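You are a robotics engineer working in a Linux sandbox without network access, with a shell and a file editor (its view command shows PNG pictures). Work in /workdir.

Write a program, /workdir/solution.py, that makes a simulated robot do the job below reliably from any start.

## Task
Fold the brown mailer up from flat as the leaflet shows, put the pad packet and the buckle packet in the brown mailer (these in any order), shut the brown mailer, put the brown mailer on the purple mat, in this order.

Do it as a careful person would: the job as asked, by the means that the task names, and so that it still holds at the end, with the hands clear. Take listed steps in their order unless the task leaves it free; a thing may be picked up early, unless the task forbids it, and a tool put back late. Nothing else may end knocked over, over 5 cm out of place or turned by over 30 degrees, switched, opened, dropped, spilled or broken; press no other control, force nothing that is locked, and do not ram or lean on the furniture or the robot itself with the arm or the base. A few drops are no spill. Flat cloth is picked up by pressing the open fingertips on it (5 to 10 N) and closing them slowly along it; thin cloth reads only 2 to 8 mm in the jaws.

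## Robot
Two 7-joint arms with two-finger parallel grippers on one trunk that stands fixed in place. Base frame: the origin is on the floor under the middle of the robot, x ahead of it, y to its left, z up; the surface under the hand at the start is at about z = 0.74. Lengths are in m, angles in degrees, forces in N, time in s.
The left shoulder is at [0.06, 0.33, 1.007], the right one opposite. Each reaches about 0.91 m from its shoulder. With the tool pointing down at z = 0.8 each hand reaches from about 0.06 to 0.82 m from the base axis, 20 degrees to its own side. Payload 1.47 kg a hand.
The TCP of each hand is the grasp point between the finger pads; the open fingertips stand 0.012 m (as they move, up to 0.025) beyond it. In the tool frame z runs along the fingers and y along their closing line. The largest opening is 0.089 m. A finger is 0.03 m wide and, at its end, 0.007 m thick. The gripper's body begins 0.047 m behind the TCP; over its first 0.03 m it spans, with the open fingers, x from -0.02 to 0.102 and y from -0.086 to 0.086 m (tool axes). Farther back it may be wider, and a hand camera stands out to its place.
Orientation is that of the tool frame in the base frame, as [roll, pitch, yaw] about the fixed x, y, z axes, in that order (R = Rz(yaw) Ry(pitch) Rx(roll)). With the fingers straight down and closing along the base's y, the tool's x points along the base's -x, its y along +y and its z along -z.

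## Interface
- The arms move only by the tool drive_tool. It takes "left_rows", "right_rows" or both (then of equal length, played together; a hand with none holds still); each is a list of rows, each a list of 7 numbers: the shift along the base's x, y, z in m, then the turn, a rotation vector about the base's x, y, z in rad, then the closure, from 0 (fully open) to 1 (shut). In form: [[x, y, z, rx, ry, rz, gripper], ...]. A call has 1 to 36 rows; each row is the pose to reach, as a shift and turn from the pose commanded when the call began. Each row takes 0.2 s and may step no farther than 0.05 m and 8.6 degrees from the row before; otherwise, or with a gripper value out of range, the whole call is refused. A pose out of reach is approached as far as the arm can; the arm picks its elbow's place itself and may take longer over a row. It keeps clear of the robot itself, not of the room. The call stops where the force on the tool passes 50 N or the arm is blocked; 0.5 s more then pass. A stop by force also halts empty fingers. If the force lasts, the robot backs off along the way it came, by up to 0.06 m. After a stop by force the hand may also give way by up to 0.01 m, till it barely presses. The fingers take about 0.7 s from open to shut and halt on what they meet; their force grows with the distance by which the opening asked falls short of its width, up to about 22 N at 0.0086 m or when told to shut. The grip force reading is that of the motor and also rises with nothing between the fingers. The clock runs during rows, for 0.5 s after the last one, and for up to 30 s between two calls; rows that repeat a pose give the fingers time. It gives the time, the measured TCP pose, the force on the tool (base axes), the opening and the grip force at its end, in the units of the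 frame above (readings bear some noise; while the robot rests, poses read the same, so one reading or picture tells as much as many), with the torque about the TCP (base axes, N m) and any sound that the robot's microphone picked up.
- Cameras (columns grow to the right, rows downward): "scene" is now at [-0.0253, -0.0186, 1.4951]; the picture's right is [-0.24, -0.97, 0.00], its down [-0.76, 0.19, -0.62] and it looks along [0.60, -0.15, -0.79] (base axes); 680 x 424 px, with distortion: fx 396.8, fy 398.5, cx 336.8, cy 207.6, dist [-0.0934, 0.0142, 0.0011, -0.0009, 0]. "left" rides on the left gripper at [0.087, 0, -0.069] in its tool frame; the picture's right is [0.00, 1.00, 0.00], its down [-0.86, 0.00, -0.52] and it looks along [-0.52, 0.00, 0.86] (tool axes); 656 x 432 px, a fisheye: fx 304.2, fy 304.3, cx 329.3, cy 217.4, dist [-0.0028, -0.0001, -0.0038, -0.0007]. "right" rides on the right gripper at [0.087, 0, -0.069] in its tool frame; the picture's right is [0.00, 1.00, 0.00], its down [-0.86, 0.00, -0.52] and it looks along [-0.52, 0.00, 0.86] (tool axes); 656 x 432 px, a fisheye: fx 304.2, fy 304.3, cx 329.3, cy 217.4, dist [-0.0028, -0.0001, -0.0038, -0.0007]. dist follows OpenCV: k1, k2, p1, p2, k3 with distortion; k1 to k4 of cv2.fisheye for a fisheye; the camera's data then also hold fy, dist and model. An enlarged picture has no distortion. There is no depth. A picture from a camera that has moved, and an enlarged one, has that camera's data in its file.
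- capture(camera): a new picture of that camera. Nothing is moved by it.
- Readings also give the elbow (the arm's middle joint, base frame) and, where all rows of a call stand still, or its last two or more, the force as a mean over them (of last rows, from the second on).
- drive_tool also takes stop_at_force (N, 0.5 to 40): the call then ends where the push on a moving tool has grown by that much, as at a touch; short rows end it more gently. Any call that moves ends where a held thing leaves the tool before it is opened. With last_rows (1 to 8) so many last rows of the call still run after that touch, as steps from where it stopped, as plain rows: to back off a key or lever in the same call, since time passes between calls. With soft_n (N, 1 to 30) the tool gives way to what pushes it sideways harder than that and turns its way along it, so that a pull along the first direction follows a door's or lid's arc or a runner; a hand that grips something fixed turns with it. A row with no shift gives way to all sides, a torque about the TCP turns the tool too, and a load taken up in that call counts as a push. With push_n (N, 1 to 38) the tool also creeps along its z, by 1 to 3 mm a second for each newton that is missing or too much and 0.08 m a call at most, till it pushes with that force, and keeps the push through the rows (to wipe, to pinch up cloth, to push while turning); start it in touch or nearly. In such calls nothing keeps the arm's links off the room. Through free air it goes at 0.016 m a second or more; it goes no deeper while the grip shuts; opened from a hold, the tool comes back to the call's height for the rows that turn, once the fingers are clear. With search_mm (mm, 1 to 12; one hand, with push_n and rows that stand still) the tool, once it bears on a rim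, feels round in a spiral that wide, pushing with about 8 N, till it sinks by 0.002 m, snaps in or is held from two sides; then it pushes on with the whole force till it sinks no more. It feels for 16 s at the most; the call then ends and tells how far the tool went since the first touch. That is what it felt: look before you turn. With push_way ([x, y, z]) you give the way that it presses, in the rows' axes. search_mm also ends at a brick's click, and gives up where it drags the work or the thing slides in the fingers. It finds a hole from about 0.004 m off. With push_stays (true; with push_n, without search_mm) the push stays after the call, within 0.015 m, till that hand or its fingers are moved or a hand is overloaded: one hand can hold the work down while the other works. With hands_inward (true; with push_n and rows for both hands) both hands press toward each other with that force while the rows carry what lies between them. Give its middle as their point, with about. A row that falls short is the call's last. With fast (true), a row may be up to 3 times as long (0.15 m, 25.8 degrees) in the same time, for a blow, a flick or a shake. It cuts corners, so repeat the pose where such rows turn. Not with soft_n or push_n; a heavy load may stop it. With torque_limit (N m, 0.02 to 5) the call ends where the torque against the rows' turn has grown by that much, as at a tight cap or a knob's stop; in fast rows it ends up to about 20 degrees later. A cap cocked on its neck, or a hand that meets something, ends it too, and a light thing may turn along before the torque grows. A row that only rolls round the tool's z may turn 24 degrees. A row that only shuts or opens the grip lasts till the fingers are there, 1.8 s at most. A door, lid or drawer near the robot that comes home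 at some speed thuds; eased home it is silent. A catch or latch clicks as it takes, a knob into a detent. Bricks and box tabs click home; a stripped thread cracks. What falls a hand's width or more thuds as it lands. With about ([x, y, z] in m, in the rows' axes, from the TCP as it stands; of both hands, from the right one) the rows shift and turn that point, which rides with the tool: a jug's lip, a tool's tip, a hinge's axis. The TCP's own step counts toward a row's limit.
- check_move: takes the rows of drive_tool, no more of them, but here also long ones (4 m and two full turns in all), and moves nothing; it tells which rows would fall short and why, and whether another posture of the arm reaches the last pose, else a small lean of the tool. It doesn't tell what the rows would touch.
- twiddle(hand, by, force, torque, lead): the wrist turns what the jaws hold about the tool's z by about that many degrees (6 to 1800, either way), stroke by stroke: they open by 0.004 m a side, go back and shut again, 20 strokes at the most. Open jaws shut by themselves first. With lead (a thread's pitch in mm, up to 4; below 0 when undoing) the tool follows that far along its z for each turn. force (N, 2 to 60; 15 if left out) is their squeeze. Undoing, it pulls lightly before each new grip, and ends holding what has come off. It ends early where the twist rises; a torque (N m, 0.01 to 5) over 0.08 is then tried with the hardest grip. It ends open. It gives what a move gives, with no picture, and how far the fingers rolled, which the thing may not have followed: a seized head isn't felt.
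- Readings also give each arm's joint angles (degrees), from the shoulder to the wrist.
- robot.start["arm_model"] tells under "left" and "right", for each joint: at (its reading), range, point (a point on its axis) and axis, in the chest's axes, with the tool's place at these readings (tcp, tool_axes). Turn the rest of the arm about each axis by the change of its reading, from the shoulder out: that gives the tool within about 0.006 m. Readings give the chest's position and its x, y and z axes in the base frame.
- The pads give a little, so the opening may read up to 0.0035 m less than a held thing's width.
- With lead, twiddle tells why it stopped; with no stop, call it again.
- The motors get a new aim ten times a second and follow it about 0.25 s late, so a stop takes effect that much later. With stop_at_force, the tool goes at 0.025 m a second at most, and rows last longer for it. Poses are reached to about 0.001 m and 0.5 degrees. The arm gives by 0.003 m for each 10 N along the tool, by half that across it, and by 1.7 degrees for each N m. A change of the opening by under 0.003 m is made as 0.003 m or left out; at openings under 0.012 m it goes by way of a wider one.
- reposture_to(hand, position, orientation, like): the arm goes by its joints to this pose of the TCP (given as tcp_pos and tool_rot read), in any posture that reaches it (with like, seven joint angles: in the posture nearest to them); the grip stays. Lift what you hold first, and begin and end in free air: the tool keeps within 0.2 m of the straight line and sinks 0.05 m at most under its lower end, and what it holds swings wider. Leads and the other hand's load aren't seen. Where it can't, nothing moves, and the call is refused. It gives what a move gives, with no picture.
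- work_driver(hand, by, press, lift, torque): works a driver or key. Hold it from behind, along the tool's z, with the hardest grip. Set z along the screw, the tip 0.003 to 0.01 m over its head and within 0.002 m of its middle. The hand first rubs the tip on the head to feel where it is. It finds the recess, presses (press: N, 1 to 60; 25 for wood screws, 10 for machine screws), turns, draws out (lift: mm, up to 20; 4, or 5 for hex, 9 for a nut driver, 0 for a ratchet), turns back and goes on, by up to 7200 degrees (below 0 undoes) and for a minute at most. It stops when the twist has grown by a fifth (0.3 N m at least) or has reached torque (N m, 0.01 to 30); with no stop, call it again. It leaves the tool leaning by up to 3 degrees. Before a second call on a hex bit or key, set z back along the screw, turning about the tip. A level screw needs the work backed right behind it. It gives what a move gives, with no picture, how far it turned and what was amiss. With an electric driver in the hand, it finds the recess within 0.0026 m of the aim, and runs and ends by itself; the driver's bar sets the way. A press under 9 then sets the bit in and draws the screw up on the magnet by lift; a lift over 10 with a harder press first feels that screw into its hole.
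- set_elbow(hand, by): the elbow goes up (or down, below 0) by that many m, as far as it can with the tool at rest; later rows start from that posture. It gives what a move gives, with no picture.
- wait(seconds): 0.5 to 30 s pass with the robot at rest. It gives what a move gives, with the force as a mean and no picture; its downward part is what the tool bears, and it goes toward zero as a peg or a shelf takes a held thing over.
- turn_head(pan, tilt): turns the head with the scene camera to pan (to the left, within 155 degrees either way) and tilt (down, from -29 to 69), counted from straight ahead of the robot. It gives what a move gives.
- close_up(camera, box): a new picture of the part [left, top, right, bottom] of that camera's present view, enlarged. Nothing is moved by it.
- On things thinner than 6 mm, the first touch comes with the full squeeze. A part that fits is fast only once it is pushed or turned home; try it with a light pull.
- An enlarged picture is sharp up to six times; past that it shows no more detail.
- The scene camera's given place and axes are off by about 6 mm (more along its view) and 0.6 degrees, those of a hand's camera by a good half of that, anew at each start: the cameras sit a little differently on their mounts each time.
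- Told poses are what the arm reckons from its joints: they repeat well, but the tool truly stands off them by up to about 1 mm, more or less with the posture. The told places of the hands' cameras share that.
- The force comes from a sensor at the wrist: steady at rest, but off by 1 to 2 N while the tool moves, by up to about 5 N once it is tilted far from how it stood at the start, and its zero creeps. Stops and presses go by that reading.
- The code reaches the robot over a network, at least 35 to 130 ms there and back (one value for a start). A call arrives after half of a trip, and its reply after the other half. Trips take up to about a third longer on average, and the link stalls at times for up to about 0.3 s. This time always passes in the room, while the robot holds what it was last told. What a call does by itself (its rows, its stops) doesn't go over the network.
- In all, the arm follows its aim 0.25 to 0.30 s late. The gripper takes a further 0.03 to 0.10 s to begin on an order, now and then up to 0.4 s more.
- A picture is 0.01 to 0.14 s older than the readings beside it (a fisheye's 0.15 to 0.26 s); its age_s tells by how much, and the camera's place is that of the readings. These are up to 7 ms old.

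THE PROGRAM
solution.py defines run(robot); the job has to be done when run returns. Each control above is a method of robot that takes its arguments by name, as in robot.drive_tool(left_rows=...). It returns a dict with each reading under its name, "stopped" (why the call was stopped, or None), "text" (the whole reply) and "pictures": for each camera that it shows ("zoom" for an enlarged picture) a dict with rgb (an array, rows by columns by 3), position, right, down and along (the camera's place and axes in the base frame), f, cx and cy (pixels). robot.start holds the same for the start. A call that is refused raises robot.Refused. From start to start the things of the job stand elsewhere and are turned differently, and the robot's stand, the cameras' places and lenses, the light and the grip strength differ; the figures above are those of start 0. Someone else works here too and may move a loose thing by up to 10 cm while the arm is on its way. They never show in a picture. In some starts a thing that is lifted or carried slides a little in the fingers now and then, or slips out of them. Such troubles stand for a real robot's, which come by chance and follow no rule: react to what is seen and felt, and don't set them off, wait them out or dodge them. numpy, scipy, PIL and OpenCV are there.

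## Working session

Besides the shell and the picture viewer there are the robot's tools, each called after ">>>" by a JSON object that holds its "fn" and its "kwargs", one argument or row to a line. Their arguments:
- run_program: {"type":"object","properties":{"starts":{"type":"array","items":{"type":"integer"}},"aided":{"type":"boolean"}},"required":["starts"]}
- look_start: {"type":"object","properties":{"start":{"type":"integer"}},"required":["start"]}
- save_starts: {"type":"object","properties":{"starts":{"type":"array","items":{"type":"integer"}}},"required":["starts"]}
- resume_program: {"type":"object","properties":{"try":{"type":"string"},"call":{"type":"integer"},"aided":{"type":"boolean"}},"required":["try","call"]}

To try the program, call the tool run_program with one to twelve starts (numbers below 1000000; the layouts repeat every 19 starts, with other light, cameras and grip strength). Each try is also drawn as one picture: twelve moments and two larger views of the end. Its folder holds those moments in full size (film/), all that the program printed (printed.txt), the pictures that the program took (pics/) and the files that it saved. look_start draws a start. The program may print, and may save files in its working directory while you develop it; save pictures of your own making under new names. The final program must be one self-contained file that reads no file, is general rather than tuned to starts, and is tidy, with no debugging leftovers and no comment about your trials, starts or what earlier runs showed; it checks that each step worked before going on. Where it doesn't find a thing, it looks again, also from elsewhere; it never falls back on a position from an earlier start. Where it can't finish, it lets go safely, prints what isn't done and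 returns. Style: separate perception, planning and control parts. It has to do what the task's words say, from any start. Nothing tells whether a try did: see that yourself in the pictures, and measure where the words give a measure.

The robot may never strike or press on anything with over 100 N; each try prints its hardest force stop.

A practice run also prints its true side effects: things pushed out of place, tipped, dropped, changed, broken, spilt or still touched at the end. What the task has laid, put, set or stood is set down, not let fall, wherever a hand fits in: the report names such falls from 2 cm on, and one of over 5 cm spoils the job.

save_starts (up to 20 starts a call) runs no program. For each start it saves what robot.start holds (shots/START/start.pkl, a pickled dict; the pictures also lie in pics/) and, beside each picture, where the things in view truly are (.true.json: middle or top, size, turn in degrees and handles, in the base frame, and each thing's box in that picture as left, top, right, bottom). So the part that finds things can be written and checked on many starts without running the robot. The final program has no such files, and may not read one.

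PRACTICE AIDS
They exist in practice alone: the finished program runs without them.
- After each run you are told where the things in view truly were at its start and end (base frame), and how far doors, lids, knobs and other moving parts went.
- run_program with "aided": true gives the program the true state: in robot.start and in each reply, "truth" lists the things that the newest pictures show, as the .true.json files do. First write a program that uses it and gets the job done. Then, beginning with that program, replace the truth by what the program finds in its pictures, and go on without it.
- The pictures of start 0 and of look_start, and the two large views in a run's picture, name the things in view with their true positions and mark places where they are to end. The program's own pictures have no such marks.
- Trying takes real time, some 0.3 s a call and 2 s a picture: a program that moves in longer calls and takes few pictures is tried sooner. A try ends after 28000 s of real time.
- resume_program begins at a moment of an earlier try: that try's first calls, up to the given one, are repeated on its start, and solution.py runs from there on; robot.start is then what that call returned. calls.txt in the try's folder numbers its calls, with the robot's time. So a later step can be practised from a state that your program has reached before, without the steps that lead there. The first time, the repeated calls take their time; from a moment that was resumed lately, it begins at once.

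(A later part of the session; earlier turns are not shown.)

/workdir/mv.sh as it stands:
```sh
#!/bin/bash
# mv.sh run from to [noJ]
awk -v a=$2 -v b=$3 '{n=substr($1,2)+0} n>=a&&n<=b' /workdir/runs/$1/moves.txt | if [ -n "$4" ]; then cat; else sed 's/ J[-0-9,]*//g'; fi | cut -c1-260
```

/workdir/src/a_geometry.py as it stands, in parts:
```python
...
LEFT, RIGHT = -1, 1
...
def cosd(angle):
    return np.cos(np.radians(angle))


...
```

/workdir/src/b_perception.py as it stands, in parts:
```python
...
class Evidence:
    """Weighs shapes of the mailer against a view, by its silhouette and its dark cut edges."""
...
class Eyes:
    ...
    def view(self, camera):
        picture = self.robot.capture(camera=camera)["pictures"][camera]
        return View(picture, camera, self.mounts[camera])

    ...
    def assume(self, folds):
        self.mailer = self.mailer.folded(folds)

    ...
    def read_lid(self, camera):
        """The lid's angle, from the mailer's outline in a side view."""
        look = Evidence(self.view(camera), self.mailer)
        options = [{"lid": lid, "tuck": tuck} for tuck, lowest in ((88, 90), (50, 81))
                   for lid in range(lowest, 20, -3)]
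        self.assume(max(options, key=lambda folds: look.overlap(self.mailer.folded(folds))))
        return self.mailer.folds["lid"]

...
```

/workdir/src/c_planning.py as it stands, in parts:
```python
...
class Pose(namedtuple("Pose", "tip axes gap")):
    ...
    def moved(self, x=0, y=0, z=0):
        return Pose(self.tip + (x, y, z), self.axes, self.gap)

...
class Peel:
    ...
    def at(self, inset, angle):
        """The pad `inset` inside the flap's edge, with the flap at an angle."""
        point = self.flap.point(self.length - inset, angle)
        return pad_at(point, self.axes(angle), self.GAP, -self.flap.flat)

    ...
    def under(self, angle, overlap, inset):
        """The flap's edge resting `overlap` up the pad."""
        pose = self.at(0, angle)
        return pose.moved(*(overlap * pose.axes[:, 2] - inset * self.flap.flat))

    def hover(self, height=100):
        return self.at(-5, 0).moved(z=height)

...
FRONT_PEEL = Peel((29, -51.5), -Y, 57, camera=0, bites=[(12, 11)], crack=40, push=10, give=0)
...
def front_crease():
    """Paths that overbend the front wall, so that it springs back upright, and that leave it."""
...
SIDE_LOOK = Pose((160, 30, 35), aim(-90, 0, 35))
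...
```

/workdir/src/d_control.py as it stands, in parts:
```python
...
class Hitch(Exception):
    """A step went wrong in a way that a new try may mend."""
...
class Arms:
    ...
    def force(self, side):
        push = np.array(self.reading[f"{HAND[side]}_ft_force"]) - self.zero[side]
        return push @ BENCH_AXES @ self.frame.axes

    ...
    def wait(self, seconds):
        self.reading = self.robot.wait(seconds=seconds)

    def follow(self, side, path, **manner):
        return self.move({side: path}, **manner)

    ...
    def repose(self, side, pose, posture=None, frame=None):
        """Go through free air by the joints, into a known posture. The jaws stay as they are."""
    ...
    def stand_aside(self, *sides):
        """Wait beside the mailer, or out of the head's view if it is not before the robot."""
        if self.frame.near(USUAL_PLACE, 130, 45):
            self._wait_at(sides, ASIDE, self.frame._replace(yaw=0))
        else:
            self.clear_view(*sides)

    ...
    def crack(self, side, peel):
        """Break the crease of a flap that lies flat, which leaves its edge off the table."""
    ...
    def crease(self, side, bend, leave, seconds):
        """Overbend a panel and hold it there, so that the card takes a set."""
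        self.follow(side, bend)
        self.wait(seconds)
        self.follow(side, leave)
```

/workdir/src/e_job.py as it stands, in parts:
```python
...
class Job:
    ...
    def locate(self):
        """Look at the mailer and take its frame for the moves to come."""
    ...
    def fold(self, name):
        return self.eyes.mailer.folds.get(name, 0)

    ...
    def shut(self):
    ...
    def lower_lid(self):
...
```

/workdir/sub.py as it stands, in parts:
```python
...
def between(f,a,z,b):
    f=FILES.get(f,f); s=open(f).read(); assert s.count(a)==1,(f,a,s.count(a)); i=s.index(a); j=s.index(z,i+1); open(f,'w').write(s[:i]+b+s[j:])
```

```bash
cd /workdir && ./mv.sh 073_start86 54 72; echo; ./mv.sh 073_start103 91 99;  ./mv.sh 073_start103 114 122; echo; grep -m14 "fold_front\|press<hold_down" runs/073_start95/moves.txt | sed 's/ J[-0-9,]*//g'; grep -h "crack<fold_front" runs/073_start95/moves.txt | tail -2 | sed 's/ J[-0-9,]*//g'
```

```text
#54 press<hold_down l 12.6,24.8,14.9 g29.6 F1.9,1.9,7.2 | 
#55 press<hold_down l 12.8,25.1,14.6 g30.4 F-1.5,0.0,17.7 | 
#56 press<hold_down l 12.7,24.9,14.6 g30.4 F1.1,1.1,22.3 | 
#58 repose<fold_front r 118.9,-83.9,103.6 g0.0 F0.1,0.1,-0.6 | 
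#59 crack<fold_front r 28.2,-83.5,11.7 g60.5 F0.0,-0.3,-0.4 | 
#60 crack<fold_front r 28.8,-75.3,1.8 g62.8 F1.3,-9.5,3.6 | 
#61 crack<fold_front r 28.3,-73.2,1.6 g62.0 F-1.8,-7.7,-0.7 |  box 0.0,435.4,-1.1
#62 crack<fold_front r 28.8,-72.5,10.0 g62.0 F-1.1,-7.8,-1.8 | fron=9
#63 crack<fold_front r 29.1,-70.9,15.9 g62.0 F-0.1,-9.0,-3.1 | fron=15
#64 crack<fold_front r 29.7,-67.5,23.4 g62.8 F0.5,-10.9,-1.1 | fron=23
#65 crack<fold_front r 29.2,-63.2,29.9 g63.2 F1.7,-11.6,1.2 | fron=30 box 0.4,437.6,-0.5
#66 crack<fold_front r 29.1,-83.1,12.2 g60.5 F0.3,-0.4,-0.4 | fron=12
#67 crease<fold_front r 64.1,22.9,19.3 g60.5 F0.3,-0.6,-0.2 | 
#68 wait<crease  | 
#69 crease<fold_front r 124.5,-35.7,120.9 g60.5 F0.5,-0.4,-0.5 | 
#70 _wait_at<stand_aside r 255.6,-12.3,259.7 g60.5 F0.2,-0.1,-0.5 | 
#71 repose<_wait_at r 255.4,-12.5,260.1 g60.5 F0.2,-0.1,-0.6 | 
#72 lift<let_go l 12.2,27.4,69.4 g29.6 F2.2,1.9,-0.5 | 

#91 press<hold_down l 12.1,24.6,14.5 g30.0 F-2.4,-1.3,9.6 | 
#92 press<hold_down l 12.0,24.5,14.4 g30.5 F1.9,0.5,18.6 | 
#93 press<hold_down l 12.0,24.5,14.3 g30.5 F-3.6,-1.3,24.5 | 
#94 press<hold_down l 12.0,24.5,14.3 g30.5 F0.1,-0.8,25.6 | 
#96 repose<fold_front r 118.7,-83.9,103.6 g0.0 F0.3,0.0,-0.3 | 
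#97 crack<fold_front r 28.6,-84.2,11.7 g60.0 F-0.2,0.0,0.1 | 
#98 crack<fold_front r 28.2,-76.2,3.9 g63.1 F0.6,-13.5,9.8 | 
#99 crack<fold_front r 28.3,-76.0,4.3 g60.5 F2.3,0.0,3.9 |  box -1.4,391.4,1.8
#114 repose<fold_front r 118.6,-83.9,103.4 g72.5 F0.0,0.0,0.2 | 
#115 crack<fold_front r 28.7,-83.8,11.6 g60.0 F-0.3,0.5,-0.4 | 
#116 crack<fold_front r 28.4,-76.1,4.1 g63.1 F1.2,-13.3,9.9 | 
#117 crack<fold_front r 27.7,-75.0,4.3 g61.9 F0.2,-8.1,7.7 |  box 0.0,393.6,2.2
#118 crack<fold_front r 28.4,-74.7,11.0 g61.2 F-2.1,-6.4,-1.3 | fron=7
#119 crack<fold_front r 29.5,-72.1,18.5 g61.7 F0.1,-7.6,-1.9 | fron=14
#120 crack<fold_front r 29.8,-68.7,24.4 g61.9 F0.9,-9.3,-1.0 | fron=20 box 0.0,395.4,2.9
#121 crack<fold_front r 28.7,-56.8,33.6 g60.5 F0.2,0.7,0.3 | fron=7
#122 lift<crack r 27.6,-57.3,99.9 g60.5 F-0.1,0.5,0.4 | 

#95 hold_down<fold_front l 11.5,24.1,83.1 g30.1 F0.0,0.7,0.3 | 
#96 press<hold_down l 12.2,24.2,14.6 g30.4 F-2.1,-1.2,8.3 | 
#97 press<hold_down l 12.2,24.1,14.5 g30.1 F-0.4,0.0,16.2 | 
#98 press<hold_down l 12.0,23.9,14.5 g30.4 F0.5,0.3,21.3 | 
#99 press<hold_down l 12.1,24.0,14.4 g30.8 F-2.6,-0.9,25.9 | 
#101 repose<fold_front r 119.5,-84.4,103.7 g0.0 F0.0,0.2,0.1 | 
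#102 crack<fold_front r 28.4,-83.7,12.3 g59.9 F-0.1,0.2,0.3 | 
#103 crack<fold_front r 28.8,-75.5,1.7 g61.9 F0.7,-9.8,1.9 | 
#104 crack<fold_front r 29.4,-74.5,0.5 g61.6 F0.7,-8.0,0.4 |  box 0.8,467.8,-1.1
#105 crack<fold_front r 29.3,-73.7,9.6 g61.6 F0.6,-7.8,-1.8 | fron=9
#106 crack<fold_front r 29.4,-72.0,16.8 g61.6 F0.5,-8.5,-2.1 | fron=17
#107 crack<fold_front r 29.7,-68.5,23.9 g61.9 F1.1,-10.3,-0.3 | fron=24
#108 crack<fold_front r 29.5,-63.9,31.1 g62.5 F2.1,-11.8,2.5 | fron=33
#109 crack<fold_front r 28.9,-83.2,12.3 g59.9 F0.2,0.3,0.3 | fron=13 box 1.0,469.4,-1.1
#108 crack<fold_front r 29.5,-63.9,31.1 g62.5 F2.1,-11.8,2.5 | fron=33
#109 crack<fold_front r 28.9,-83.2,12.3 g59.9 F0.2,0.3,0.3 | fron=13 box 1.0,469.4,-1.1
```

```bash
cd /workdir && ls runs/073_start103 | grep -v pkl; cat runs/073_start103/printed.txt | head; grep -h -o "(.... *hand): the force on the tool passed its limit at [0-9]* N" runs/06[5-9]*/log.txt runs/07*/log.txt | sort | uniq -c; grep -H "passed its limit" runs/069*/log.txt runs/07*/log.txt | cut -c6-110
```

```text
calls.txt
film
film.png
log.txt
moves.txt
pics
printed.txt
solution.py
states.txt
     13 (left hand): the force on the tool passed its limit at 50 N
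      3 (left hand): the force on the tool passed its limit at 57 N
069_start61/log.txt:  #102 ['crease', 'fold_front'] ['stopped in row 4 (right hand): the force on the too
069_start61/log.txt:  #102 HITCH stopped in row 4 (right hand): the force on the tool passed its limit at
069_start61/log.txt:  #120 ['crease', 'fold_front'] ['stopped in row 5 (left hand): the force on the tool
069_start61/log.txt:  #120 HITCH stopped in row 5 (left hand): the force on the tool passed its limit at 
069_start61/log.txt:GIVEUP stopped in row 5 (left hand): the force on the tool passed its limit at 50 N (
070_start65/log.txt:  #162 ['crease', 'fold_back'] ['stopped in row 31 (right hand): the force on the too
070_start65/log.txt:  #162 HITCH stopped in row 31 (right hand): the force on the tool passed its limit a
070_start68/log.txt:  #119 ['crease', 'fold_back'] ['stopped in row 27 (right hand): the force on the too
070_start68/log.txt:  #119 HITCH stopped in row 27 (right hand): the force on the tool passed its limit a
072_start77/log.txt:  #72 ['crack', 'fold_front'] ['stopped in row 7 (left hand): the force on the tool p
072_start77/log.txt:  #72 HITCH stopped in row 7 (left hand): the force on the tool passed its limit at 5
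072_start84/log.txt:  #87 ['crack', 'fold_front'] ['stopped in row 5 (left hand): the force on the tool p
072_start84/log.txt:  #87 HITCH stopped in row 5 (left hand): the force on the tool passed its limit at 5
073_start103/log.txt:  #52 ['lay_out'] ['stopped in row 12 (right hand): the force on the tool passed its
073_start103/log.txt:  #52 HITCH stopped in row 12 (right hand): the force on the tool passed its limit a
073_start103/log.txt:  #99 ['crack', 'fold_front'] ['stopped in row 5 (left hand): the force on the tool 
073_start103/log.txt:  #99 HITCH stopped in row 5 (left hand): the force on the tool passed its limit at 
```

```bash
cd /workdir && ./ed <<'EOF'
sub('J','''        self.locate()
        arms.repose(RIGHT, FRONT_PEEL.hover().moved(x=90))
        if self.fold("front") < 10:
            arms.crack(RIGHT, FRONT_PEEL)
            self.eyes.assume({"front": 13})
        else:
            arms.follow(RIGHT, [FRONT_PEEL.hover().moved(x=35)])
        arms.crease(RIGHT, *front_crease(), seconds=4)
''','''        if self.fold("front") < 10:
            self.locate()
            arms.repose(RIGHT, FRONT_PEEL.hover().moved(x=90))
            arms.crack(RIGHT, FRONT_PEEL)
            arms.follow(RIGHT, [FRONT_PEEL.hover(z).moved(y=-3) for z in (14, 100)])
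            arms.stand_aside(RIGHT)
            self.eyes.assume({"front": 12})
        self.locate()
        arms.repose(RIGHT, FRONT_PEEL.hover().moved(x=90))
''' + '''        arms.crease(RIGHT, *front_crease(), seconds=4)
''')
sub('C','''    bend = ([peel.at(-5, 2)] + [peel.under(a, 6 + a / 30, 6 * cosd(a)) for a in range(8, 90, 8)]
            + [peel.at(10, a) for a in range(100, 165, 8)])
''','''    bend = [peel.hover(), peel.hover(20), peel.at(-5, 2)]
    bend += [peel.under(a, 6 + a / 30, 6 * cosd(a)) for a in range(8, 90, 8)]
    bend += [peel.at(10, a) for a in range(100, 165, 8)]
''')
between('J','    def shut(self):','    def lower_lid(self):','''    def shut(self):
        arms = self.arms
        if self.fold("lid") < 84:
            self.lower_lid()
        felt = self.fold("lid")
        self.locate()
        arms.follow(RIGHT, [SIDE_LOOK.moved(40, 0, 60)] + [SIDE_LOOK] * 3)
        seen = self.eyes.read_lid("right", at_most=max(felt, 81))
        arms.stand_aside(RIGHT)
        if seen < 84:
            raise Hitch("the lid is not shut")

''')
sub('J','''        jammed = arms.force(LEFT)[2] > 13
        if not jammed:
            arms.follow(LEFT, press)
            arms.wait(3)
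''','''        folds = {"lid": 35, "tuck": 72}
        if arms.force(LEFT)[2] < 13:
            arms.follow(LEFT, press)
            arms.wait(3)
            folds = {"lid": 90 if arms.force(LEFT)[2] < 10.5 else 81, "tuck": 88}
''')
sub('J','''        eyes.assume({"lid": 35, "tuck": 72} if jammed else {"lid": 90, "tuck": 88})
''','''        eyes.assume(folds)
''')
sub('P','''    def read_lid(self, camera):
        """The lid's angle, from the mailer's outline in a side view."""
        look = Evidence(self.view(camera), self.mailer)
        options = [{"lid": lid, "tuck": tuck} for tuck, lowest in ((88, 90), (50, 81))
''','''    def read_lid(self, camera, at_most):
        """The lid's angle, from the mailer's outline in a side view."""
        look = Evidence(self.view(camera), self.mailer)
        options = [{"lid": lid, "tuck": tuck} for tuck, lowest in ((88, at_most), (50, 81))
''')
EOF
./mv.sh 073_start103 46 58 J; head -30 runs/073_start103/log.txt | cut -c1-120 | grep -v packet
```

```text
#46 set_down<park l -247.2,589.1,6.0 g39.6 F0.3,0.0,-0.1 J-32,55,57,94,-51,74,4 | 
#47 set_down<park l -235.2,603.7,88.2 g47.5 F0.1,0.1,0.0 J-30,51,61,87,-46,84,1 | 
#48 repose<lay_out l -34.7,425.0,99.0 g47.5 F0.2,0.1,0.2 J-31,27,75,124,-34,54,-46 | 
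#49 repose<lay_out r 344.8,444.9,98.3 g0.0 F0.0,0.0,-0.2 J-57,-12,54,143,14,45,-122 | 
#50 lay_out l -34.9,424.8,28.8 g0.0 F0.1,0.3,0.2 J-21,33,62,126,-43,46,-41 r 345.1,444.7,28.8 g0.0 F0.1,0.1,0.0 J-60,6,56,146,-10,31,-105 | 
#52 lay_out l -34.1,425.8,2.5 g0.0 F-0.1,0.1,0.0 J-18,36,57,126,-47,43,-38 r 345.0,444.9,2.3 g0.0 F0.3,0.1,0.1 J-55,13,49,146,-22,27,-96 | 
#53 retreat<withdraw l -34.7,425.1,92.6 g24.7 F-0.3,0.3,0.0 J-30,26,73,125,-32,52,-47 | 
#54 _wait_at<clear_view l -430.5,349.1,250.3 g24.7 F0.2,0.2,-0.1 J-121,66,132,135,-44,98,-83 | 
#55 repose<_wait_at l -430.1,349.6,250.4 g24.7 F0.2,-0.1,0.0 J-124,63,132,136,-42,96,-95 | 
#56 retreat<withdraw r 344.3,444.3,92.1 g24.7 F0.3,0.0,0.2 J-59,-11,57,144,14,44,-123 | 
#57 _wait_at<clear_view r 429.5,349.8,250.7 g24.7 F-0.2,0.0,0.1 J-54,-39,27,139,17,77,-146 | 
#58 repose<_wait_at r 430.6,350.0,250.3 g24.7 F0.0,0.0,0.1 J-124,63,132,136,-42,96,-96 | 
#0 t=0 real=0 look the bench over
  #5 find 161.4,436.0,29.9 err 5.5,6.0,-0.1
  #19 seen 0.78
  #19 calib True err 1.0,1.0,0.4
#22 t=36 real=81 lay the blank out
  #23 find 156.3,431.8,30.3 err 0.4,1.8,0.3
  #51 find 156.1,431.7,30.3 err 0.1,1.7,0.4
  #52 ['lay_out'] ['stopped in row 12 (right hand): the force on the tool passed its limit at 50 N (the readings are fro
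  #52 HITCH stopped in row 12 (right hand): the force on the tool passed its limit at 50 N (the readings are from after 
  #59 find 156.3,431.9,30.3 err 0.4,1.9,0.4
  #63 find 156.1,431.7,30.3 err 0.1,1.7,0.4
  #72 find -1.8,390.1,1.1 err 0.2,1.4,0.0
#72 t=148 real=327 measure the blank
  #73 find -1.8,390.1,1.1 err 0.2,1.4,0.0
  #87 seen 0.84
  #87 calib True err 1.0,0.5,0.1
#87 t=171 real=373 fold the front wall up
  #89 track 0.002 err 1.0,0.5,0.1
  #95 track 0.002 err 0.7,0.2,0.0
  #99 ['crack', 'fold_front'] ['stopped in row 5 (left hand): the force on the tool passed its limit at 50 N (the readin
  #99 HITCH stopped in row 5 (left hand): the force on the tool passed its limit at 50 N (the readings are from after th
  #108 track 0.003 err 0.8,0.3,0.1
  #113 track 0.002 err 0.9,0.6,0.0
  #122 HITCH the pad lost the flap's edge
  #132 track 0.007 err 0.6,1.6,0.1
  #138 track 0.007 err 0.8,1.7,0.1
```

```bash
cd /workdir && sed -i 's/arms.force(LEFT)\[2\] < 10.5/arms.force(LEFT)[2] < 11/' src/e_job.py
./mk "truth=False,tries=5" && python -c "import solution" && python -m pyflakes solution.py 2>/dev/null | head
```

```text
(no output)
```

>>> {"fn": "run_program", "kwargs": {
  "starts": [88,91,93,103,105,106,107,108,109,110,111,113],
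  "aided": true
}}

```text
start 88: the program ran to its end; ended at 814 s after 389 calls; force stops 0; side effects: none; picture: runs/074_start88/film.png
truly, at the start (base frame, m): brown mailer middle [0.617, 0.097, 0.741], turned -151.0 degrees; pad packet middle [0.526, 0.332, 0.748], turned 158.0 degrees; brown mailer inside top [0.619, 0.093, 0.743], turned -151.0 degrees; buckle packet middle [0.775, 0.319, 0.748], turned -137.0 degrees; purple mat top [0.62, -0.4, 0.742], turned -90.0 degrees; brown mailer right inner wall middle [0.46, 0.009, 0.741], turned to -0.0 degrees (shut 90.0, open 0.0); brown mailer right wall top middle [0.487, 0.024, 0.741], turned to -0.0 degrees (shut 90.0, open 0.0); brown mailer right back ear middle [0.562, -0.024, 0.741], turned to 0.0 degrees (shut 90.0, open 0.0); brown mailer right outer wall middle [0.515, 0.04, 0.741], turned to -0.0 degrees (shut 90.0, open 0.0); brown mailer right lid wing middle [0.61, -0.089, 0.741], turned to 0.0 degrees (shut 90.0, open 0.0); brown mailer right front ear middle [0.485, 0.113, 0.741], turned to -0.0 degrees (shut 90.0, open 0.0); lamp box middle [0.51, 0.721, 0.761], turned -3.0 degrees; brown mailer back wall middle [0.656, 0.027, 0.741], turned to -0.0 degrees (shut 90.0, open 0.0); brown mailer lid middle [0.695, -0.041, 0.741], turned to -0.0 degrees (shut 90.0, open 0.0); brown mailer front wall middle [0.578, 0.166, 0.741], turned to 0.0 degrees (shut 90.0, open 0.0); pad box middle [0.51, 0.809, 0.756], turned -2.0 degrees
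truly, at the end (base frame, m): brown mailer middle [0.62, -0.401, 0.743], turned -89.0 degrees; pad packet middle [0.623, -0.375, 0.753], turned 1.0 degrees; brown mailer front wall middle [0.568, -0.402, 0.772], turned to 89.3 degrees (shut 90.0, open 0.0); brown mailer tuck flap middle [0.571, -0.402, 0.771], turned to 88.3 degrees (shut 90.0, open 0.0); brown mailer lid middle [0.62, -0.401, 0.798], turned to 91.2 degrees (shut 90.0, open 0.0); brown mailer right front ear middle [0.592, -0.486, 0.771], turned to 89.4 degrees (shut 90.0, open 0.0); brown mailer right wall top middle [0.622, -0.486, 0.8], turned to 92.5 degrees (shut 90.0, open 0.0); brown mailer left front ear middle [0.589, -0.316, 0.771], turned to 89.5 degrees (shut 90.0, open 0.0); brown mailer left wall top middle [0.618, -0.316, 0.8], turned to 92.6 degrees (shut 90.0, open 0.0); brown mailer right lid wing middle [0.622, -0.478, 0.778], turned to 88.9 degrees (shut 90.0, open 0.0); brown mailer right inner wall middle [0.621, -0.482, 0.773], turned to 86.8 degrees (shut 90.0, open 0.0); brown mailer right outer wall middle [0.622, -0.489, 0.772], turned to 89.5 degrees (shut 90.0, open 0.0); brown mailer left lid wing middle [0.619, -0.323, 0.778], turned to 88.9 degrees (shut 90.0, open 0.0); brown mailer left inner wall middle [0.618, -0.319, 0.773], turned to 86.6 degrees (shut 90.0, open 0.0); brown mailer left outer wall middle [0.618, -0.312, 0.772], turned to 89.5 degrees (shut 90.0, open 0.0); brown mailer back wall middle [0.671, -0.4, 0.772], turned to 91.1 degrees (shut 90.0, open 0.0)
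truly, parts that move: brown mailer right inner wall turns from 90 (shut) to 0 (open) degrees: -0 at the start, -0 to 110 on the way, 86.8 at the end; brown mailer right wall top turns from 90 (shut) to 0 (open) degrees: -0 at the start, -0 to 94.4 on the way, 92.5 at the end; brown mailer right back ear turns from 90 (shut) to 0 (open) degrees: 0 at the start, -71.6 to 154.4 on the way, 89.4 at the end; brown mailer right outer wall turns from 90 (shut) to 0 (open) degrees: -0 at the start, -0 to 90.4 on the way, 89.5 at the end; brown mailer right lid wing turns from 90 (shut) to 0 (open) degrees: 0 at the start, -8.7 to 153 on the way, 88.9 at the end; brown mailer right front ear turns from 90 (shut) to 0 (open) degrees: -0 at the start, -59.4 to 159.3 on the way, 89.4 at the end; brown mailer back wall turns from 90 (shut) to 0 (open) degrees: -0 at the start, -0 to 160.9 on the way, 91.1 at the end; brown mailer lid turns from 90 (shut) to 0 (open) degrees: -0 at the start, -13.5 to 91.3 on the way, 91.2 at the end

start 91: the program ran to its end; ended at 869 s after 428 calls; force stops 0; side effects: none; picture: runs/074_start91/film.png
truly, at the start (base frame, m): brown mailer middle [0.533, -0.028, 0.741], turned -179.0 degrees; pad packet middle [0.62, 0.221, 0.748], turned -102.0 degrees; brown mailer inside top [0.533, -0.032, 0.743], turned -179.0 degrees; buckle packet middle [0.448, 0.176, 0.748], turned -33.0 degrees; purple mat top [0.52, -0.4, 0.742], turned -90.0 degrees; brown mailer tuck flap middle [0.539, -0.261, 0.741], turned to -0.0 degrees (shut 90.0, open 0.0); brown mailer left lid wing middle [0.634, -0.184, 0.741], turned to 0.0 degrees (shut 90.0, open 0.0); brown mailer lid middle [0.537, -0.186, 0.741], turned to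 -0.0 degrees (shut 90.0, open 0.0); brown mailer front wall middle [0.531, 0.052, 0.741], turned to 0.0 degrees (shut 90.0, open 0.0); brown mailer right front ear middle [0.423, 0.048, 0.741], turned to -0.0 degrees (shut 90.0, open 0.0); brown mailer back wall middle [0.535, -0.108, 0.741], turned to -0.0 degrees (shut 90.0, open 0.0); brown mailer right lid wing middle [0.439, -0.189, 0.741], turned to 0.0 degrees (shut 90.0, open 0.0); brown mailer left back ear middle [0.642, -0.104, 0.741], turned to 0.0 degrees (shut 90.0, open 0.0); brown mailer left front ear middle [0.638, 0.053, 0.741], turned to -0.0 degrees (shut 90.0, open 0.0); brown mailer right back ear middle [0.427, -0.109, 0.741], turned to 0.0 degrees (shut 90.0, open 0.0); brown mailer right outer wall middle [0.416, -0.031, 0.741], turned to -0.0 degrees (shut 90.0, open 0.0)
truly, at the end (base frame, m): brown mailer middle [0.52, -0.401, 0.743], turned -89.0 degrees; pad packet middle [0.525, -0.374, 0.753], turned -180.0 degrees; brown mailer front wall middle [0.469, -0.401, 0.772], turned to 89.3 degrees (shut 90.0, open 0.0); brown mailer tuck flap middle [0.472, -0.401, 0.771], turned to 88.3 degrees (shut 90.0, open 0.0); brown mailer lid middle [0.521, -0.401, 0.798], turned to 91.2 degrees (shut 90.0, open 0.0); brown mailer right wall top middle [0.522, -0.486, 0.8], turned to 92.4 degrees (shut 90.0, open 0.0); brown mailer right front ear middle [0.492, -0.486, 0.771], turned to 89.4 degrees (shut 90.0, open 0.0); brown mailer left wall top middle [0.519, -0.315, 0.8], turned to 92.3 degrees (shut 90.0, open 0.0); brown mailer right lid wing middle [0.522, -0.478, 0.778], turned to 88.9 degrees (shut 90.0, open 0.0); brown mailer right inner wall middle [0.522, -0.482, 0.773], turned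 to 86.9 degrees (shut 90.0, open 0.0); brown mailer right outer wall middle [0.522, -0.489, 0.772], turned to 89.5 degrees (shut 90.0, open 0.0); brown mailer left front ear middle [0.49, -0.316, 0.771], turned to 89.6 degrees (shut 90.0, open 0.0); brown mailer left lid wing middle [0.52, -0.323, 0.778], turned to 88.9 degrees (shut 90.0, open 0.0); brown mailer left inner wall middle [0.519, -0.319, 0.773], turned to 86.9 degrees (shut 90.0, open 0.0); brown mailer left outer wall middle [0.519, -0.312, 0.772], turned to 89.5 degrees (shut 90.0, open 0.0); brown mailer back wall middle [0.571, -0.4, 0.772], turned to 91.1 degrees (shut 90.0, open 0.0)
truly, parts that move: brown mailer tuck flap turns from 90 (shut) to 0 (open) degrees: -0 at the start, -0 to 125.9 on the way, 88.3 at the end; brown mailer left lid wing turns from 90 (shut) to 0 (open) degrees: 0 at the start, 0 to 154 on the way, 88.9 at the end; brown mailer lid turns from 90 (shut) to 0 (open) degrees: -0 at the start, -13.9 to 91.3 on the way, 91.2 at the end; brown mailer front wall turns from 90 (shut) to 0 (open) degrees: 0 at the start, -0.1 to 153.9 on the way, 89.3 at the end; brown mailer right front ear turns from 90 (shut) to 0 (open) degrees: -0 at the start, -55.1 to 159.5 on the way, 89.4 at the end; brown mailer back wall turns from 90 (shut) to 0 (open) degrees: -0 at the start, -0 to 161.1 on the way, 91.1 at the end; brown mailer right lid wing turns from 90 (shut) to 0 (open) degrees: 0 at the start, -9.1 to 153.2 on the way, 88.9 at the end; brown mailer left back ear turns from 90 (shut) to 0 (open) degrees: 0 at the start, -72.6 to 156.3 on the way, 89.5 at the end

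start 93: the program ran to its end; ended at 872 s after 437 calls; force stops 0; side effects: none; picture: runs/074_start93/film.png
truly, at the start (base frame, m): brown mailer middle [0.422, 0.023, 0.741], turned -113.0 degrees; pad packet middle [0.326, 0.305, 0.748], turned 27.0 degrees; brown mailer inside top [0.426, 0.021, 0.743], turned -113.0 degrees; buckle packet middle [0.641, 0.149, 0.748], turned -164.0 degrees; purple mat top [0.47, -0.4, 0.742], turned -90.0 degrees; brown mailer right lid wing middle [0.53, -0.129, 0.741], turned to 0.0 degrees (shut 90.0, open 0.0); brown mailer right back ear middle [0.453, -0.106, 0.741], turned to 0.0 degrees (shut 90.0, open 0.0); brown mailer right inner wall middle [0.352, -0.143, 0.741], turned to -0.0 degrees (shut 90.0, open 0.0); brown mailer lid middle [0.568, -0.039, 0.741], turned to -0.0 degrees (shut 90.0, open 0.0); brown mailer right wall top middle [0.364, -0.114, 0.741], turned to -0.0 degrees (shut 90.0, open 0.0); brown mailer tuck flap middle [0.637, -0.067, 0.741], turned to -0.0 degrees (shut 90.0, open 0.0); brown mailer right outer wall middle [0.376, -0.085, 0.741], turned to -0.0 degrees (shut 90.0, open 0.0); brown mailer left front ear middle [0.391, 0.152, 0.741], turned to -0.0 degrees (shut 90.0, open 0.0); brown mailer back wall middle [0.496, -0.008, 0.741], turned to -0.0 degrees (shut 90.0, open 0.0); brown mailer left inner wall middle [0.492, 0.189, 0.741], turned to -0.0 degrees (shut 90.0, open 0.0); brown mailer left wall top middle [0.48, 0.16, 0.741], turned to -0.0 degrees (shut 90.0, open 0.0)
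truly, at the end (base frame, m): brown mailer middle [0.47, -0.4, 0.743], turned -90.0 degrees; pad packet middle [0.473, -0.374, 0.753], turned 180.0 degrees; brown mailer lid middle [0.47, -0.4, 0.798], turned to 91.2 degrees (shut 90.0, open 0.0); brown mailer right wall top middle [0.47, -0.485, 0.8], turned to 92.8 degrees (shut 90.0, open 0.0); brown mailer front wall middle [0.418, -0.4, 0.772], turned to 89.3 degrees (shut 90.0, open 0.0); brown mailer tuck flap middle [0.421, -0.4, 0.771], turned to 88.4 degrees (shut 90.0, open 0.0); brown mailer right front ear middle [0.44, -0.485, 0.771], turned to 89.5 degrees (shut 90.0, open 0.0); brown mailer right lid wing middle [0.471, -0.477, 0.778], turned to 88.9 degrees (shut 90.0, open 0.0); brown mailer left wall top middle [0.469, -0.315, 0.8], turned to 92.6 degrees (shut 90.0, open 0.0); brown mailer right inner wall middle [0.47, -0.481, 0.772], turned to 86.5 degrees (shut 90.0, open 0.0); brown mailer right outer wall middle [0.47, -0.489, 0.772], turned to 89.5 degrees (shut 90.0, open 0.0); brown mailer left front ear middle [0.44, -0.315, 0.771], turned to 89.9 degrees (shut 90.0, open 0.0); brown mailer left lid wing middle [0.47, -0.323, 0.778], turned to 88.9 degrees (shut 90.0, open 0.0); brown mailer left inner wall middle [0.469, -0.319, 0.773], turned to 86.7 degrees (shut 90.0, open 0.0); brown mailer left outer wall middle [0.469, -0.312, 0.772], turned to 89.5 degrees (shut 90.0, open 0.0); brown mailer back wall middle [0.52, -0.4, 0.772], turned to 91.1 degrees (shut 90.0, open 0.0)
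truly, parts that move: brown mailer right lid wing turns from 90 (shut) to 0 (open) degrees: 0 at the start, -9.1 to 152.5 on the way, 88.9 at the end; brown mailer right back ear turns from 90 (shut) to 0 (open) degrees: 0 at the start, -71.6 to 155.7 on the way, 89.5 at the end; brown mailer right inner wall turns from 90 (shut) to 0 (open) degrees: -0 at the start, -0 to 109.7 on the way, 86.5 at the end; brown mailer lid turns from 90 (shut) to 0 (open) degrees: -0 at the start, -14.9 to 91.3 on the way, 91.2 at the end; brown mailer right wall top turns from 90 (shut) to 0 (open) degrees: -0 at the start, -0 to 94.3 on the way, 92.8 at the end; brown mailer tuck flap turns from 90 (shut) to 0 (open) degrees: -0 at the start, -0 to 126.1 on the way, 88.4 at the end; brown mailer right outer wall turns from 90 (shut) to 0 (open) degrees: -0 at the start, -0 to 90.4 on the way, 89.5 at the end; brown mailer left front ear turns from 90 (shut) to 0 (open) degrees: -0 at the start, -70 to 162.7 on the way, 89.9 at the end

start 103: the program ran to its end; ended at 877 s after 432 calls; force stops 0; side effects: none; picture: runs/074_start103/film.png
truly, at the start (base frame, m): brown mailer middle [0.43, -0.156, 0.742], turned -60.0 degrees; pad packet middle [0.345, 0.15, 0.748], turned 4.0 degrees; brown mailer inside top [0.434, -0.154, 0.743], turned -60.0 degrees; buckle packet middle [0.55, 0.197, 0.748], turned -36.0 degrees; purple mat top [0.47, -0.45, 0.742], turned -90.0 degrees; brown mailer left lid wing middle [0.518, 0.008, 0.742], turned to 0.0 degrees (shut 90.0, open 0.0); brown mailer left back ear middle [0.444, -0.024, 0.742], turned to 0.0 degrees (shut 90.0, open 0.0); brown mailer left inner wall middle [0.34, 0.0, 0.742], turned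 to 0.0 degrees (shut 90.0, open 0.0); brown mailer left wall top middle [0.355, -0.027, 0.742], turned to 0.0 degrees (shut 90.0, open 0.0); brown mailer left outer wall middle [0.371, -0.055, 0.742], turned to 0.0 degrees (shut 90.0, open 0.0); brown mailer right front ear middle [0.416, -0.288, 0.742], turned to -0.0 degrees (shut 90.0, open 0.0); brown mailer front wall middle [0.361, -0.196, 0.742], turned to -0.0 degrees (shut 90.0, open 0.0); brown mailer right outer wall middle [0.489, -0.257, 0.742], turned to 1.1 degrees (shut 90.0, open 0.0); brown mailer lid middle [0.567, -0.076, 0.742], turned to -0.0 degrees (shut 90.0, open 0.0); brown mailer right wall top middle [0.505, -0.285, 0.743], turned to 0.0 degrees (shut 90.0, open 0.0); brown mailer back wall middle [0.499, -0.116, 0.742], turned to -0.0 degrees (shut 90.0, open 0.0)
truly, at the end (base frame, m): brown mailer middle [0.472, -0.451, 0.743], turned -90.0 degrees; pad packet middle [0.478, -0.426, 0.753], turned -180.0 degrees; brown mailer lid middle [0.473, -0.451, 0.798], turned to 91.2 degrees (shut 90.0, open 0.0); brown mailer front wall middle [0.42, -0.451, 0.772], turned to 89.3 degrees (shut 90.0, open 0.0); brown mailer tuck flap middle [0.423, -0.451, 0.771], turned to 88.4 degrees (shut 90.0, open 0.0); brown mailer left wall top middle [0.472, -0.366, 0.8], turned to 92.6 degrees (shut 90.0, open 0.0); brown mailer left front ear middle [0.442, -0.366, 0.771], turned to 89.8 degrees (shut 90.0, open 0.0); brown mailer right wall top middle [0.473, -0.536, 0.8], turned to 92.6 degrees (shut 90.0, open 0.0); brown mailer left lid wing middle [0.473, -0.374, 0.778], turned to 88.9 degrees (shut 90.0, open 0.0); brown mailer left inner wall middle [0.472, -0.37, 0.773], turned to 86.7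 degrees (shut 90.0, open 0.0); brown mailer left outer wall middle [0.472, -0.362, 0.772], turned to 89.5 degrees (shut 90.0, open 0.0); brown mailer right lid wing middle [0.474, -0.528, 0.778], turned to 89.0 degrees (shut 90.0, open 0.0); brown mailer right inner wall middle [0.473, -0.532, 0.773], turned to 86.7 degrees (shut 90.0, open 0.0); brown mailer right outer wall middle [0.473, -0.54, 0.772], turned to 89.5 degrees (shut 90.0, open 0.0); brown mailer back wall middle [0.523, -0.451, 0.772], turned to 91.1 degrees (shut 90.0, open 0.0); lamp box middle [0.36, 0.671, 0.761], turned -3.0 degrees
truly, parts that move: brown mailer left lid wing turns from 90 (shut) to 0 (open) degrees: 0 at the start, 0 to 154.9 on the way, 88.9 at the end; brown mailer left back ear turns from 90 (shut) to 0 (open) degrees: 0 at the start, -71.1 to 159.3 on the way, 89.5 at the end; brown mailer left inner wall turns from 90 (shut) to 0 (open) degrees: 0 at the start, 0 to 108.7 on the way, 86.7 at the end; brown mailer left wall top turns from 90 (shut) to 0 (open) degrees: 0 at the start, -0.6 to 94.4 on the way, 92.6 at the end; brown mailer left outer wall turns from 90 (shut) to 0 (open) degrees: 0 at the start, -1.1 to 90.5 on the way, 89.5 at the end; brown mailer right front ear turns from 90 (shut) to 0 (open) degrees: -0 at the start, -71.1 to 159.5 on the way, 89.5 at the end; brown mailer front wall turns from 90 (shut) to 0 (open) degrees: -0 at the start, -0 to 158.8 on the way, 89.3 at the end; brown mailer right outer wall turns from 90 (shut) to 0 (open) degrees: 1.1 at the start, 0 to 90.4 on the way, 89.5 at the end

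start 105: the program ran to its end; ended at 809 s after 397 calls; force stops 0; side effects: none; picture: runs/074_start105/film.png
truly, at the start (base frame, m): brown mailer middle [0.483, 0.019, 0.741], turned -103.0 degrees; pad packet middle [0.728, 0.32, 0.748], turned -75.0 degrees; brown mailer inside top [0.486, 0.018, 0.743], turned -103.0 degrees; buckle packet middle [0.71, 0.427, 0.748], turned -177.0 degrees; purple mat top [0.57, -0.35, 0.742], turned -90.0 degrees; brown mailer left inner wall middle [0.524, 0.194, 0.741], turned to -0.0 degrees (shut 90.0, open 0.0); brown mailer left wall top middle [0.516, 0.164, 0.741], turned to -0.0 degrees (shut 90.0, open 0.0); brown mailer left front ear middle [0.431, 0.141, 0.741], turned to -0.0 degrees (shut 90.0, open 0.0); brown mailer left outer wall middle [0.509, 0.133, 0.741], turned to -0.0 degrees (shut 90.0, open 0.0); brown mailer right front ear middle [0.382, -0.068, 0.741], turned to -0.0 degrees (shut 90.0, open 0.0); brown mailer right inner wall middle [0.441, -0.156, 0.741], turned to -0.0 degrees (shut 90.0, open 0.0); brown mailer right wall top middle [0.449, -0.126, 0.741], turned to -0.0 degrees (shut 90.0, open 0.0); brown mailer right outer wall middle [0.456, -0.095, 0.741], turned to -0.0 degrees (shut 90.0, open 0.0); brown mailer left back ear middle [0.584, 0.105, 0.741], turned to 0.0 degrees (shut 90.0, open 0.0); brown mailer right back ear middle [0.535, -0.104, 0.741], turned to 0.0 degrees (shut 90.0, open 0.0); brown mailer front wall middle [0.405, 0.037, 0.741], turned to 0.0 degrees (shut 90.0, open 0.0)
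truly, at the end (base frame, m): brown mailer middle [0.572, -0.348, 0.743], turned -89.0 degrees; pad packet middle [0.575, -0.323, 0.753], turned -180.0 degrees; brown mailer front wall middle [0.52, -0.349, 0.772], turned to 89.3 degrees (shut 90.0, open 0.0); brown mailer tuck flap middle [0.523, -0.349, 0.771], turned to 88.4 degrees (shut 90.0, open 0.0); brown mailer right wall top middle [0.573, -0.434, 0.8], turned to 92.6 degrees (shut 90.0, open 0.0); brown mailer right front ear middle [0.544, -0.434, 0.771], turned to 89.6 degrees (shut 90.0, open 0.0); brown mailer lid middle [0.573, -0.348, 0.798], turned to 91.2 degrees (shut 90.0, open 0.0); brown mailer right lid wing middle [0.574, -0.426, 0.778], turned to 88.9 degrees (shut 90.0, open 0.0); brown mailer right inner wall middle [0.573, -0.43, 0.773], turned to 86.7 degrees (shut 90.0, open 0.0); brown mailer right outer wall middle [0.573, -0.437, 0.772], turned to 89.5 degrees (shut 90.0, open 0.0); brown mailer left wall top middle [0.571, -0.263, 0.8], turned to 92.5 degrees (shut 90.0, open 0.0); brown mailer left front ear middle [0.542, -0.264, 0.771], turned to 89.7 degrees (shut 90.0, open 0.0); brown mailer left lid wing middle [0.572, -0.271, 0.778], turned to 88.9 degrees (shut 90.0, open 0.0); brown mailer left inner wall middle [0.571, -0.267, 0.773], turned to 86.8 degrees (shut 90.0, open 0.0); brown mailer left outer wall middle [0.571, -0.26, 0.772], turned to 89.5 degrees (shut 90.0, open 0.0); brown mailer back wall middle [0.623, -0.348, 0.772], turned to 91.1 degrees (shut 90.0, open 0.0)
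truly, parts that move: brown mailer left inner wall turns from 90 (shut) to 0 (open) degrees: -0 at the start, -0 to 109.7 on the way, 86.8 at the end; brown mailer left wall top turns from 90 (shut) to 0 (open) degrees: -0 at the start, -0.6 to 94.2 on the way, 92.5 at the end; brown mailer left front ear turns from 90 (shut) to 0 (open) degrees: -0 at the start, -59.8 to 161.9 on the way, 89.7 at the end; brown mailer left outer wall turns from 90 (shut) to 0 (open) degrees: -0 at the start, -1 to 90.4 on the way, 89.5 at the end; brown mailer right front ear turns from 90 (shut) to 0 (open) degrees: -0 at the start, -59.8 to 160.8 on the way, 89.6 at the end; brown mailer right inner wall turns from 90 (shut) to 0 (open) degrees: -0 at the start, -0 to 109 on the way, 86.7 at the end; brown mailer right wall top turns from 90 (shut) to 0 (open) degrees: -0 at the start, -0 to 94.4 on the way, 92.6 at the end; brown mailer right outer wall turns from 90 (shut) to 0 (open) degrees: -0 at the start, -0 to 90.5 on the way, 89.5 at the end

start 106: the program ran to its end; ended at 833 s after 416 calls; force stops 0; side effects: none; picture: runs/074_start106/film.png
truly, at the start (base frame, m): brown mailer middle [0.52, -0.035, 0.741], turned -118.0 degrees; pad packet middle [0.529, 0.342, 0.748], turned 41.0 degrees; brown mailer inside top [0.523, -0.037, 0.743], turned -118.0 degrees; buckle packet middle [0.42, 0.247, 0.748], turned -129.0 degrees; purple mat top [0.57, -0.35, 0.742], turned -90.0 degrees; brown mailer left front ear middle [0.5, 0.096, 0.741], turned to -0.0 degrees (shut 90.0, open 0.0); brown mailer left inner wall middle [0.604, 0.124, 0.741], turned to -0.0 degrees (shut 90.0, open 0.0); brown mailer left wall top middle [0.589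, 0.096, 0.741], turned to -0.0 degrees (shut 90.0, open 0.0); brown mailer left outer wall middle [0.574, 0.068, 0.741], turned to -0.0 degrees (shut 90.0, open 0.0); brown mailer right wall top middle [0.45, -0.167, 0.741], turned to -0.0 degrees (shut 90.0, open 0.0); brown mailer right outer wall middle [0.465, -0.139, 0.741], turned to -0.0 degrees (shut 90.0, open 0.0); brown mailer right inner wall middle [0.436, -0.194, 0.741], turned to -0.0 degrees (shut 90.0, open 0.0); brown mailer right front ear middle [0.4, -0.094, 0.741], turned to -0.0 degrees (shut 90.0, open 0.0); brown mailer right back ear middle [0.539, -0.167, 0.741], turned to 0.0 degrees (shut 90.0, open 0.0); brown mailer front wall middle [0.449, 0.002, 0.741], turned to 0.0 degrees (shut 90.0, open 0.0); brown mailer back wall middle [0.591, -0.073, 0.741], turned to -0.0 degrees (shut 90.0, open 0.0)
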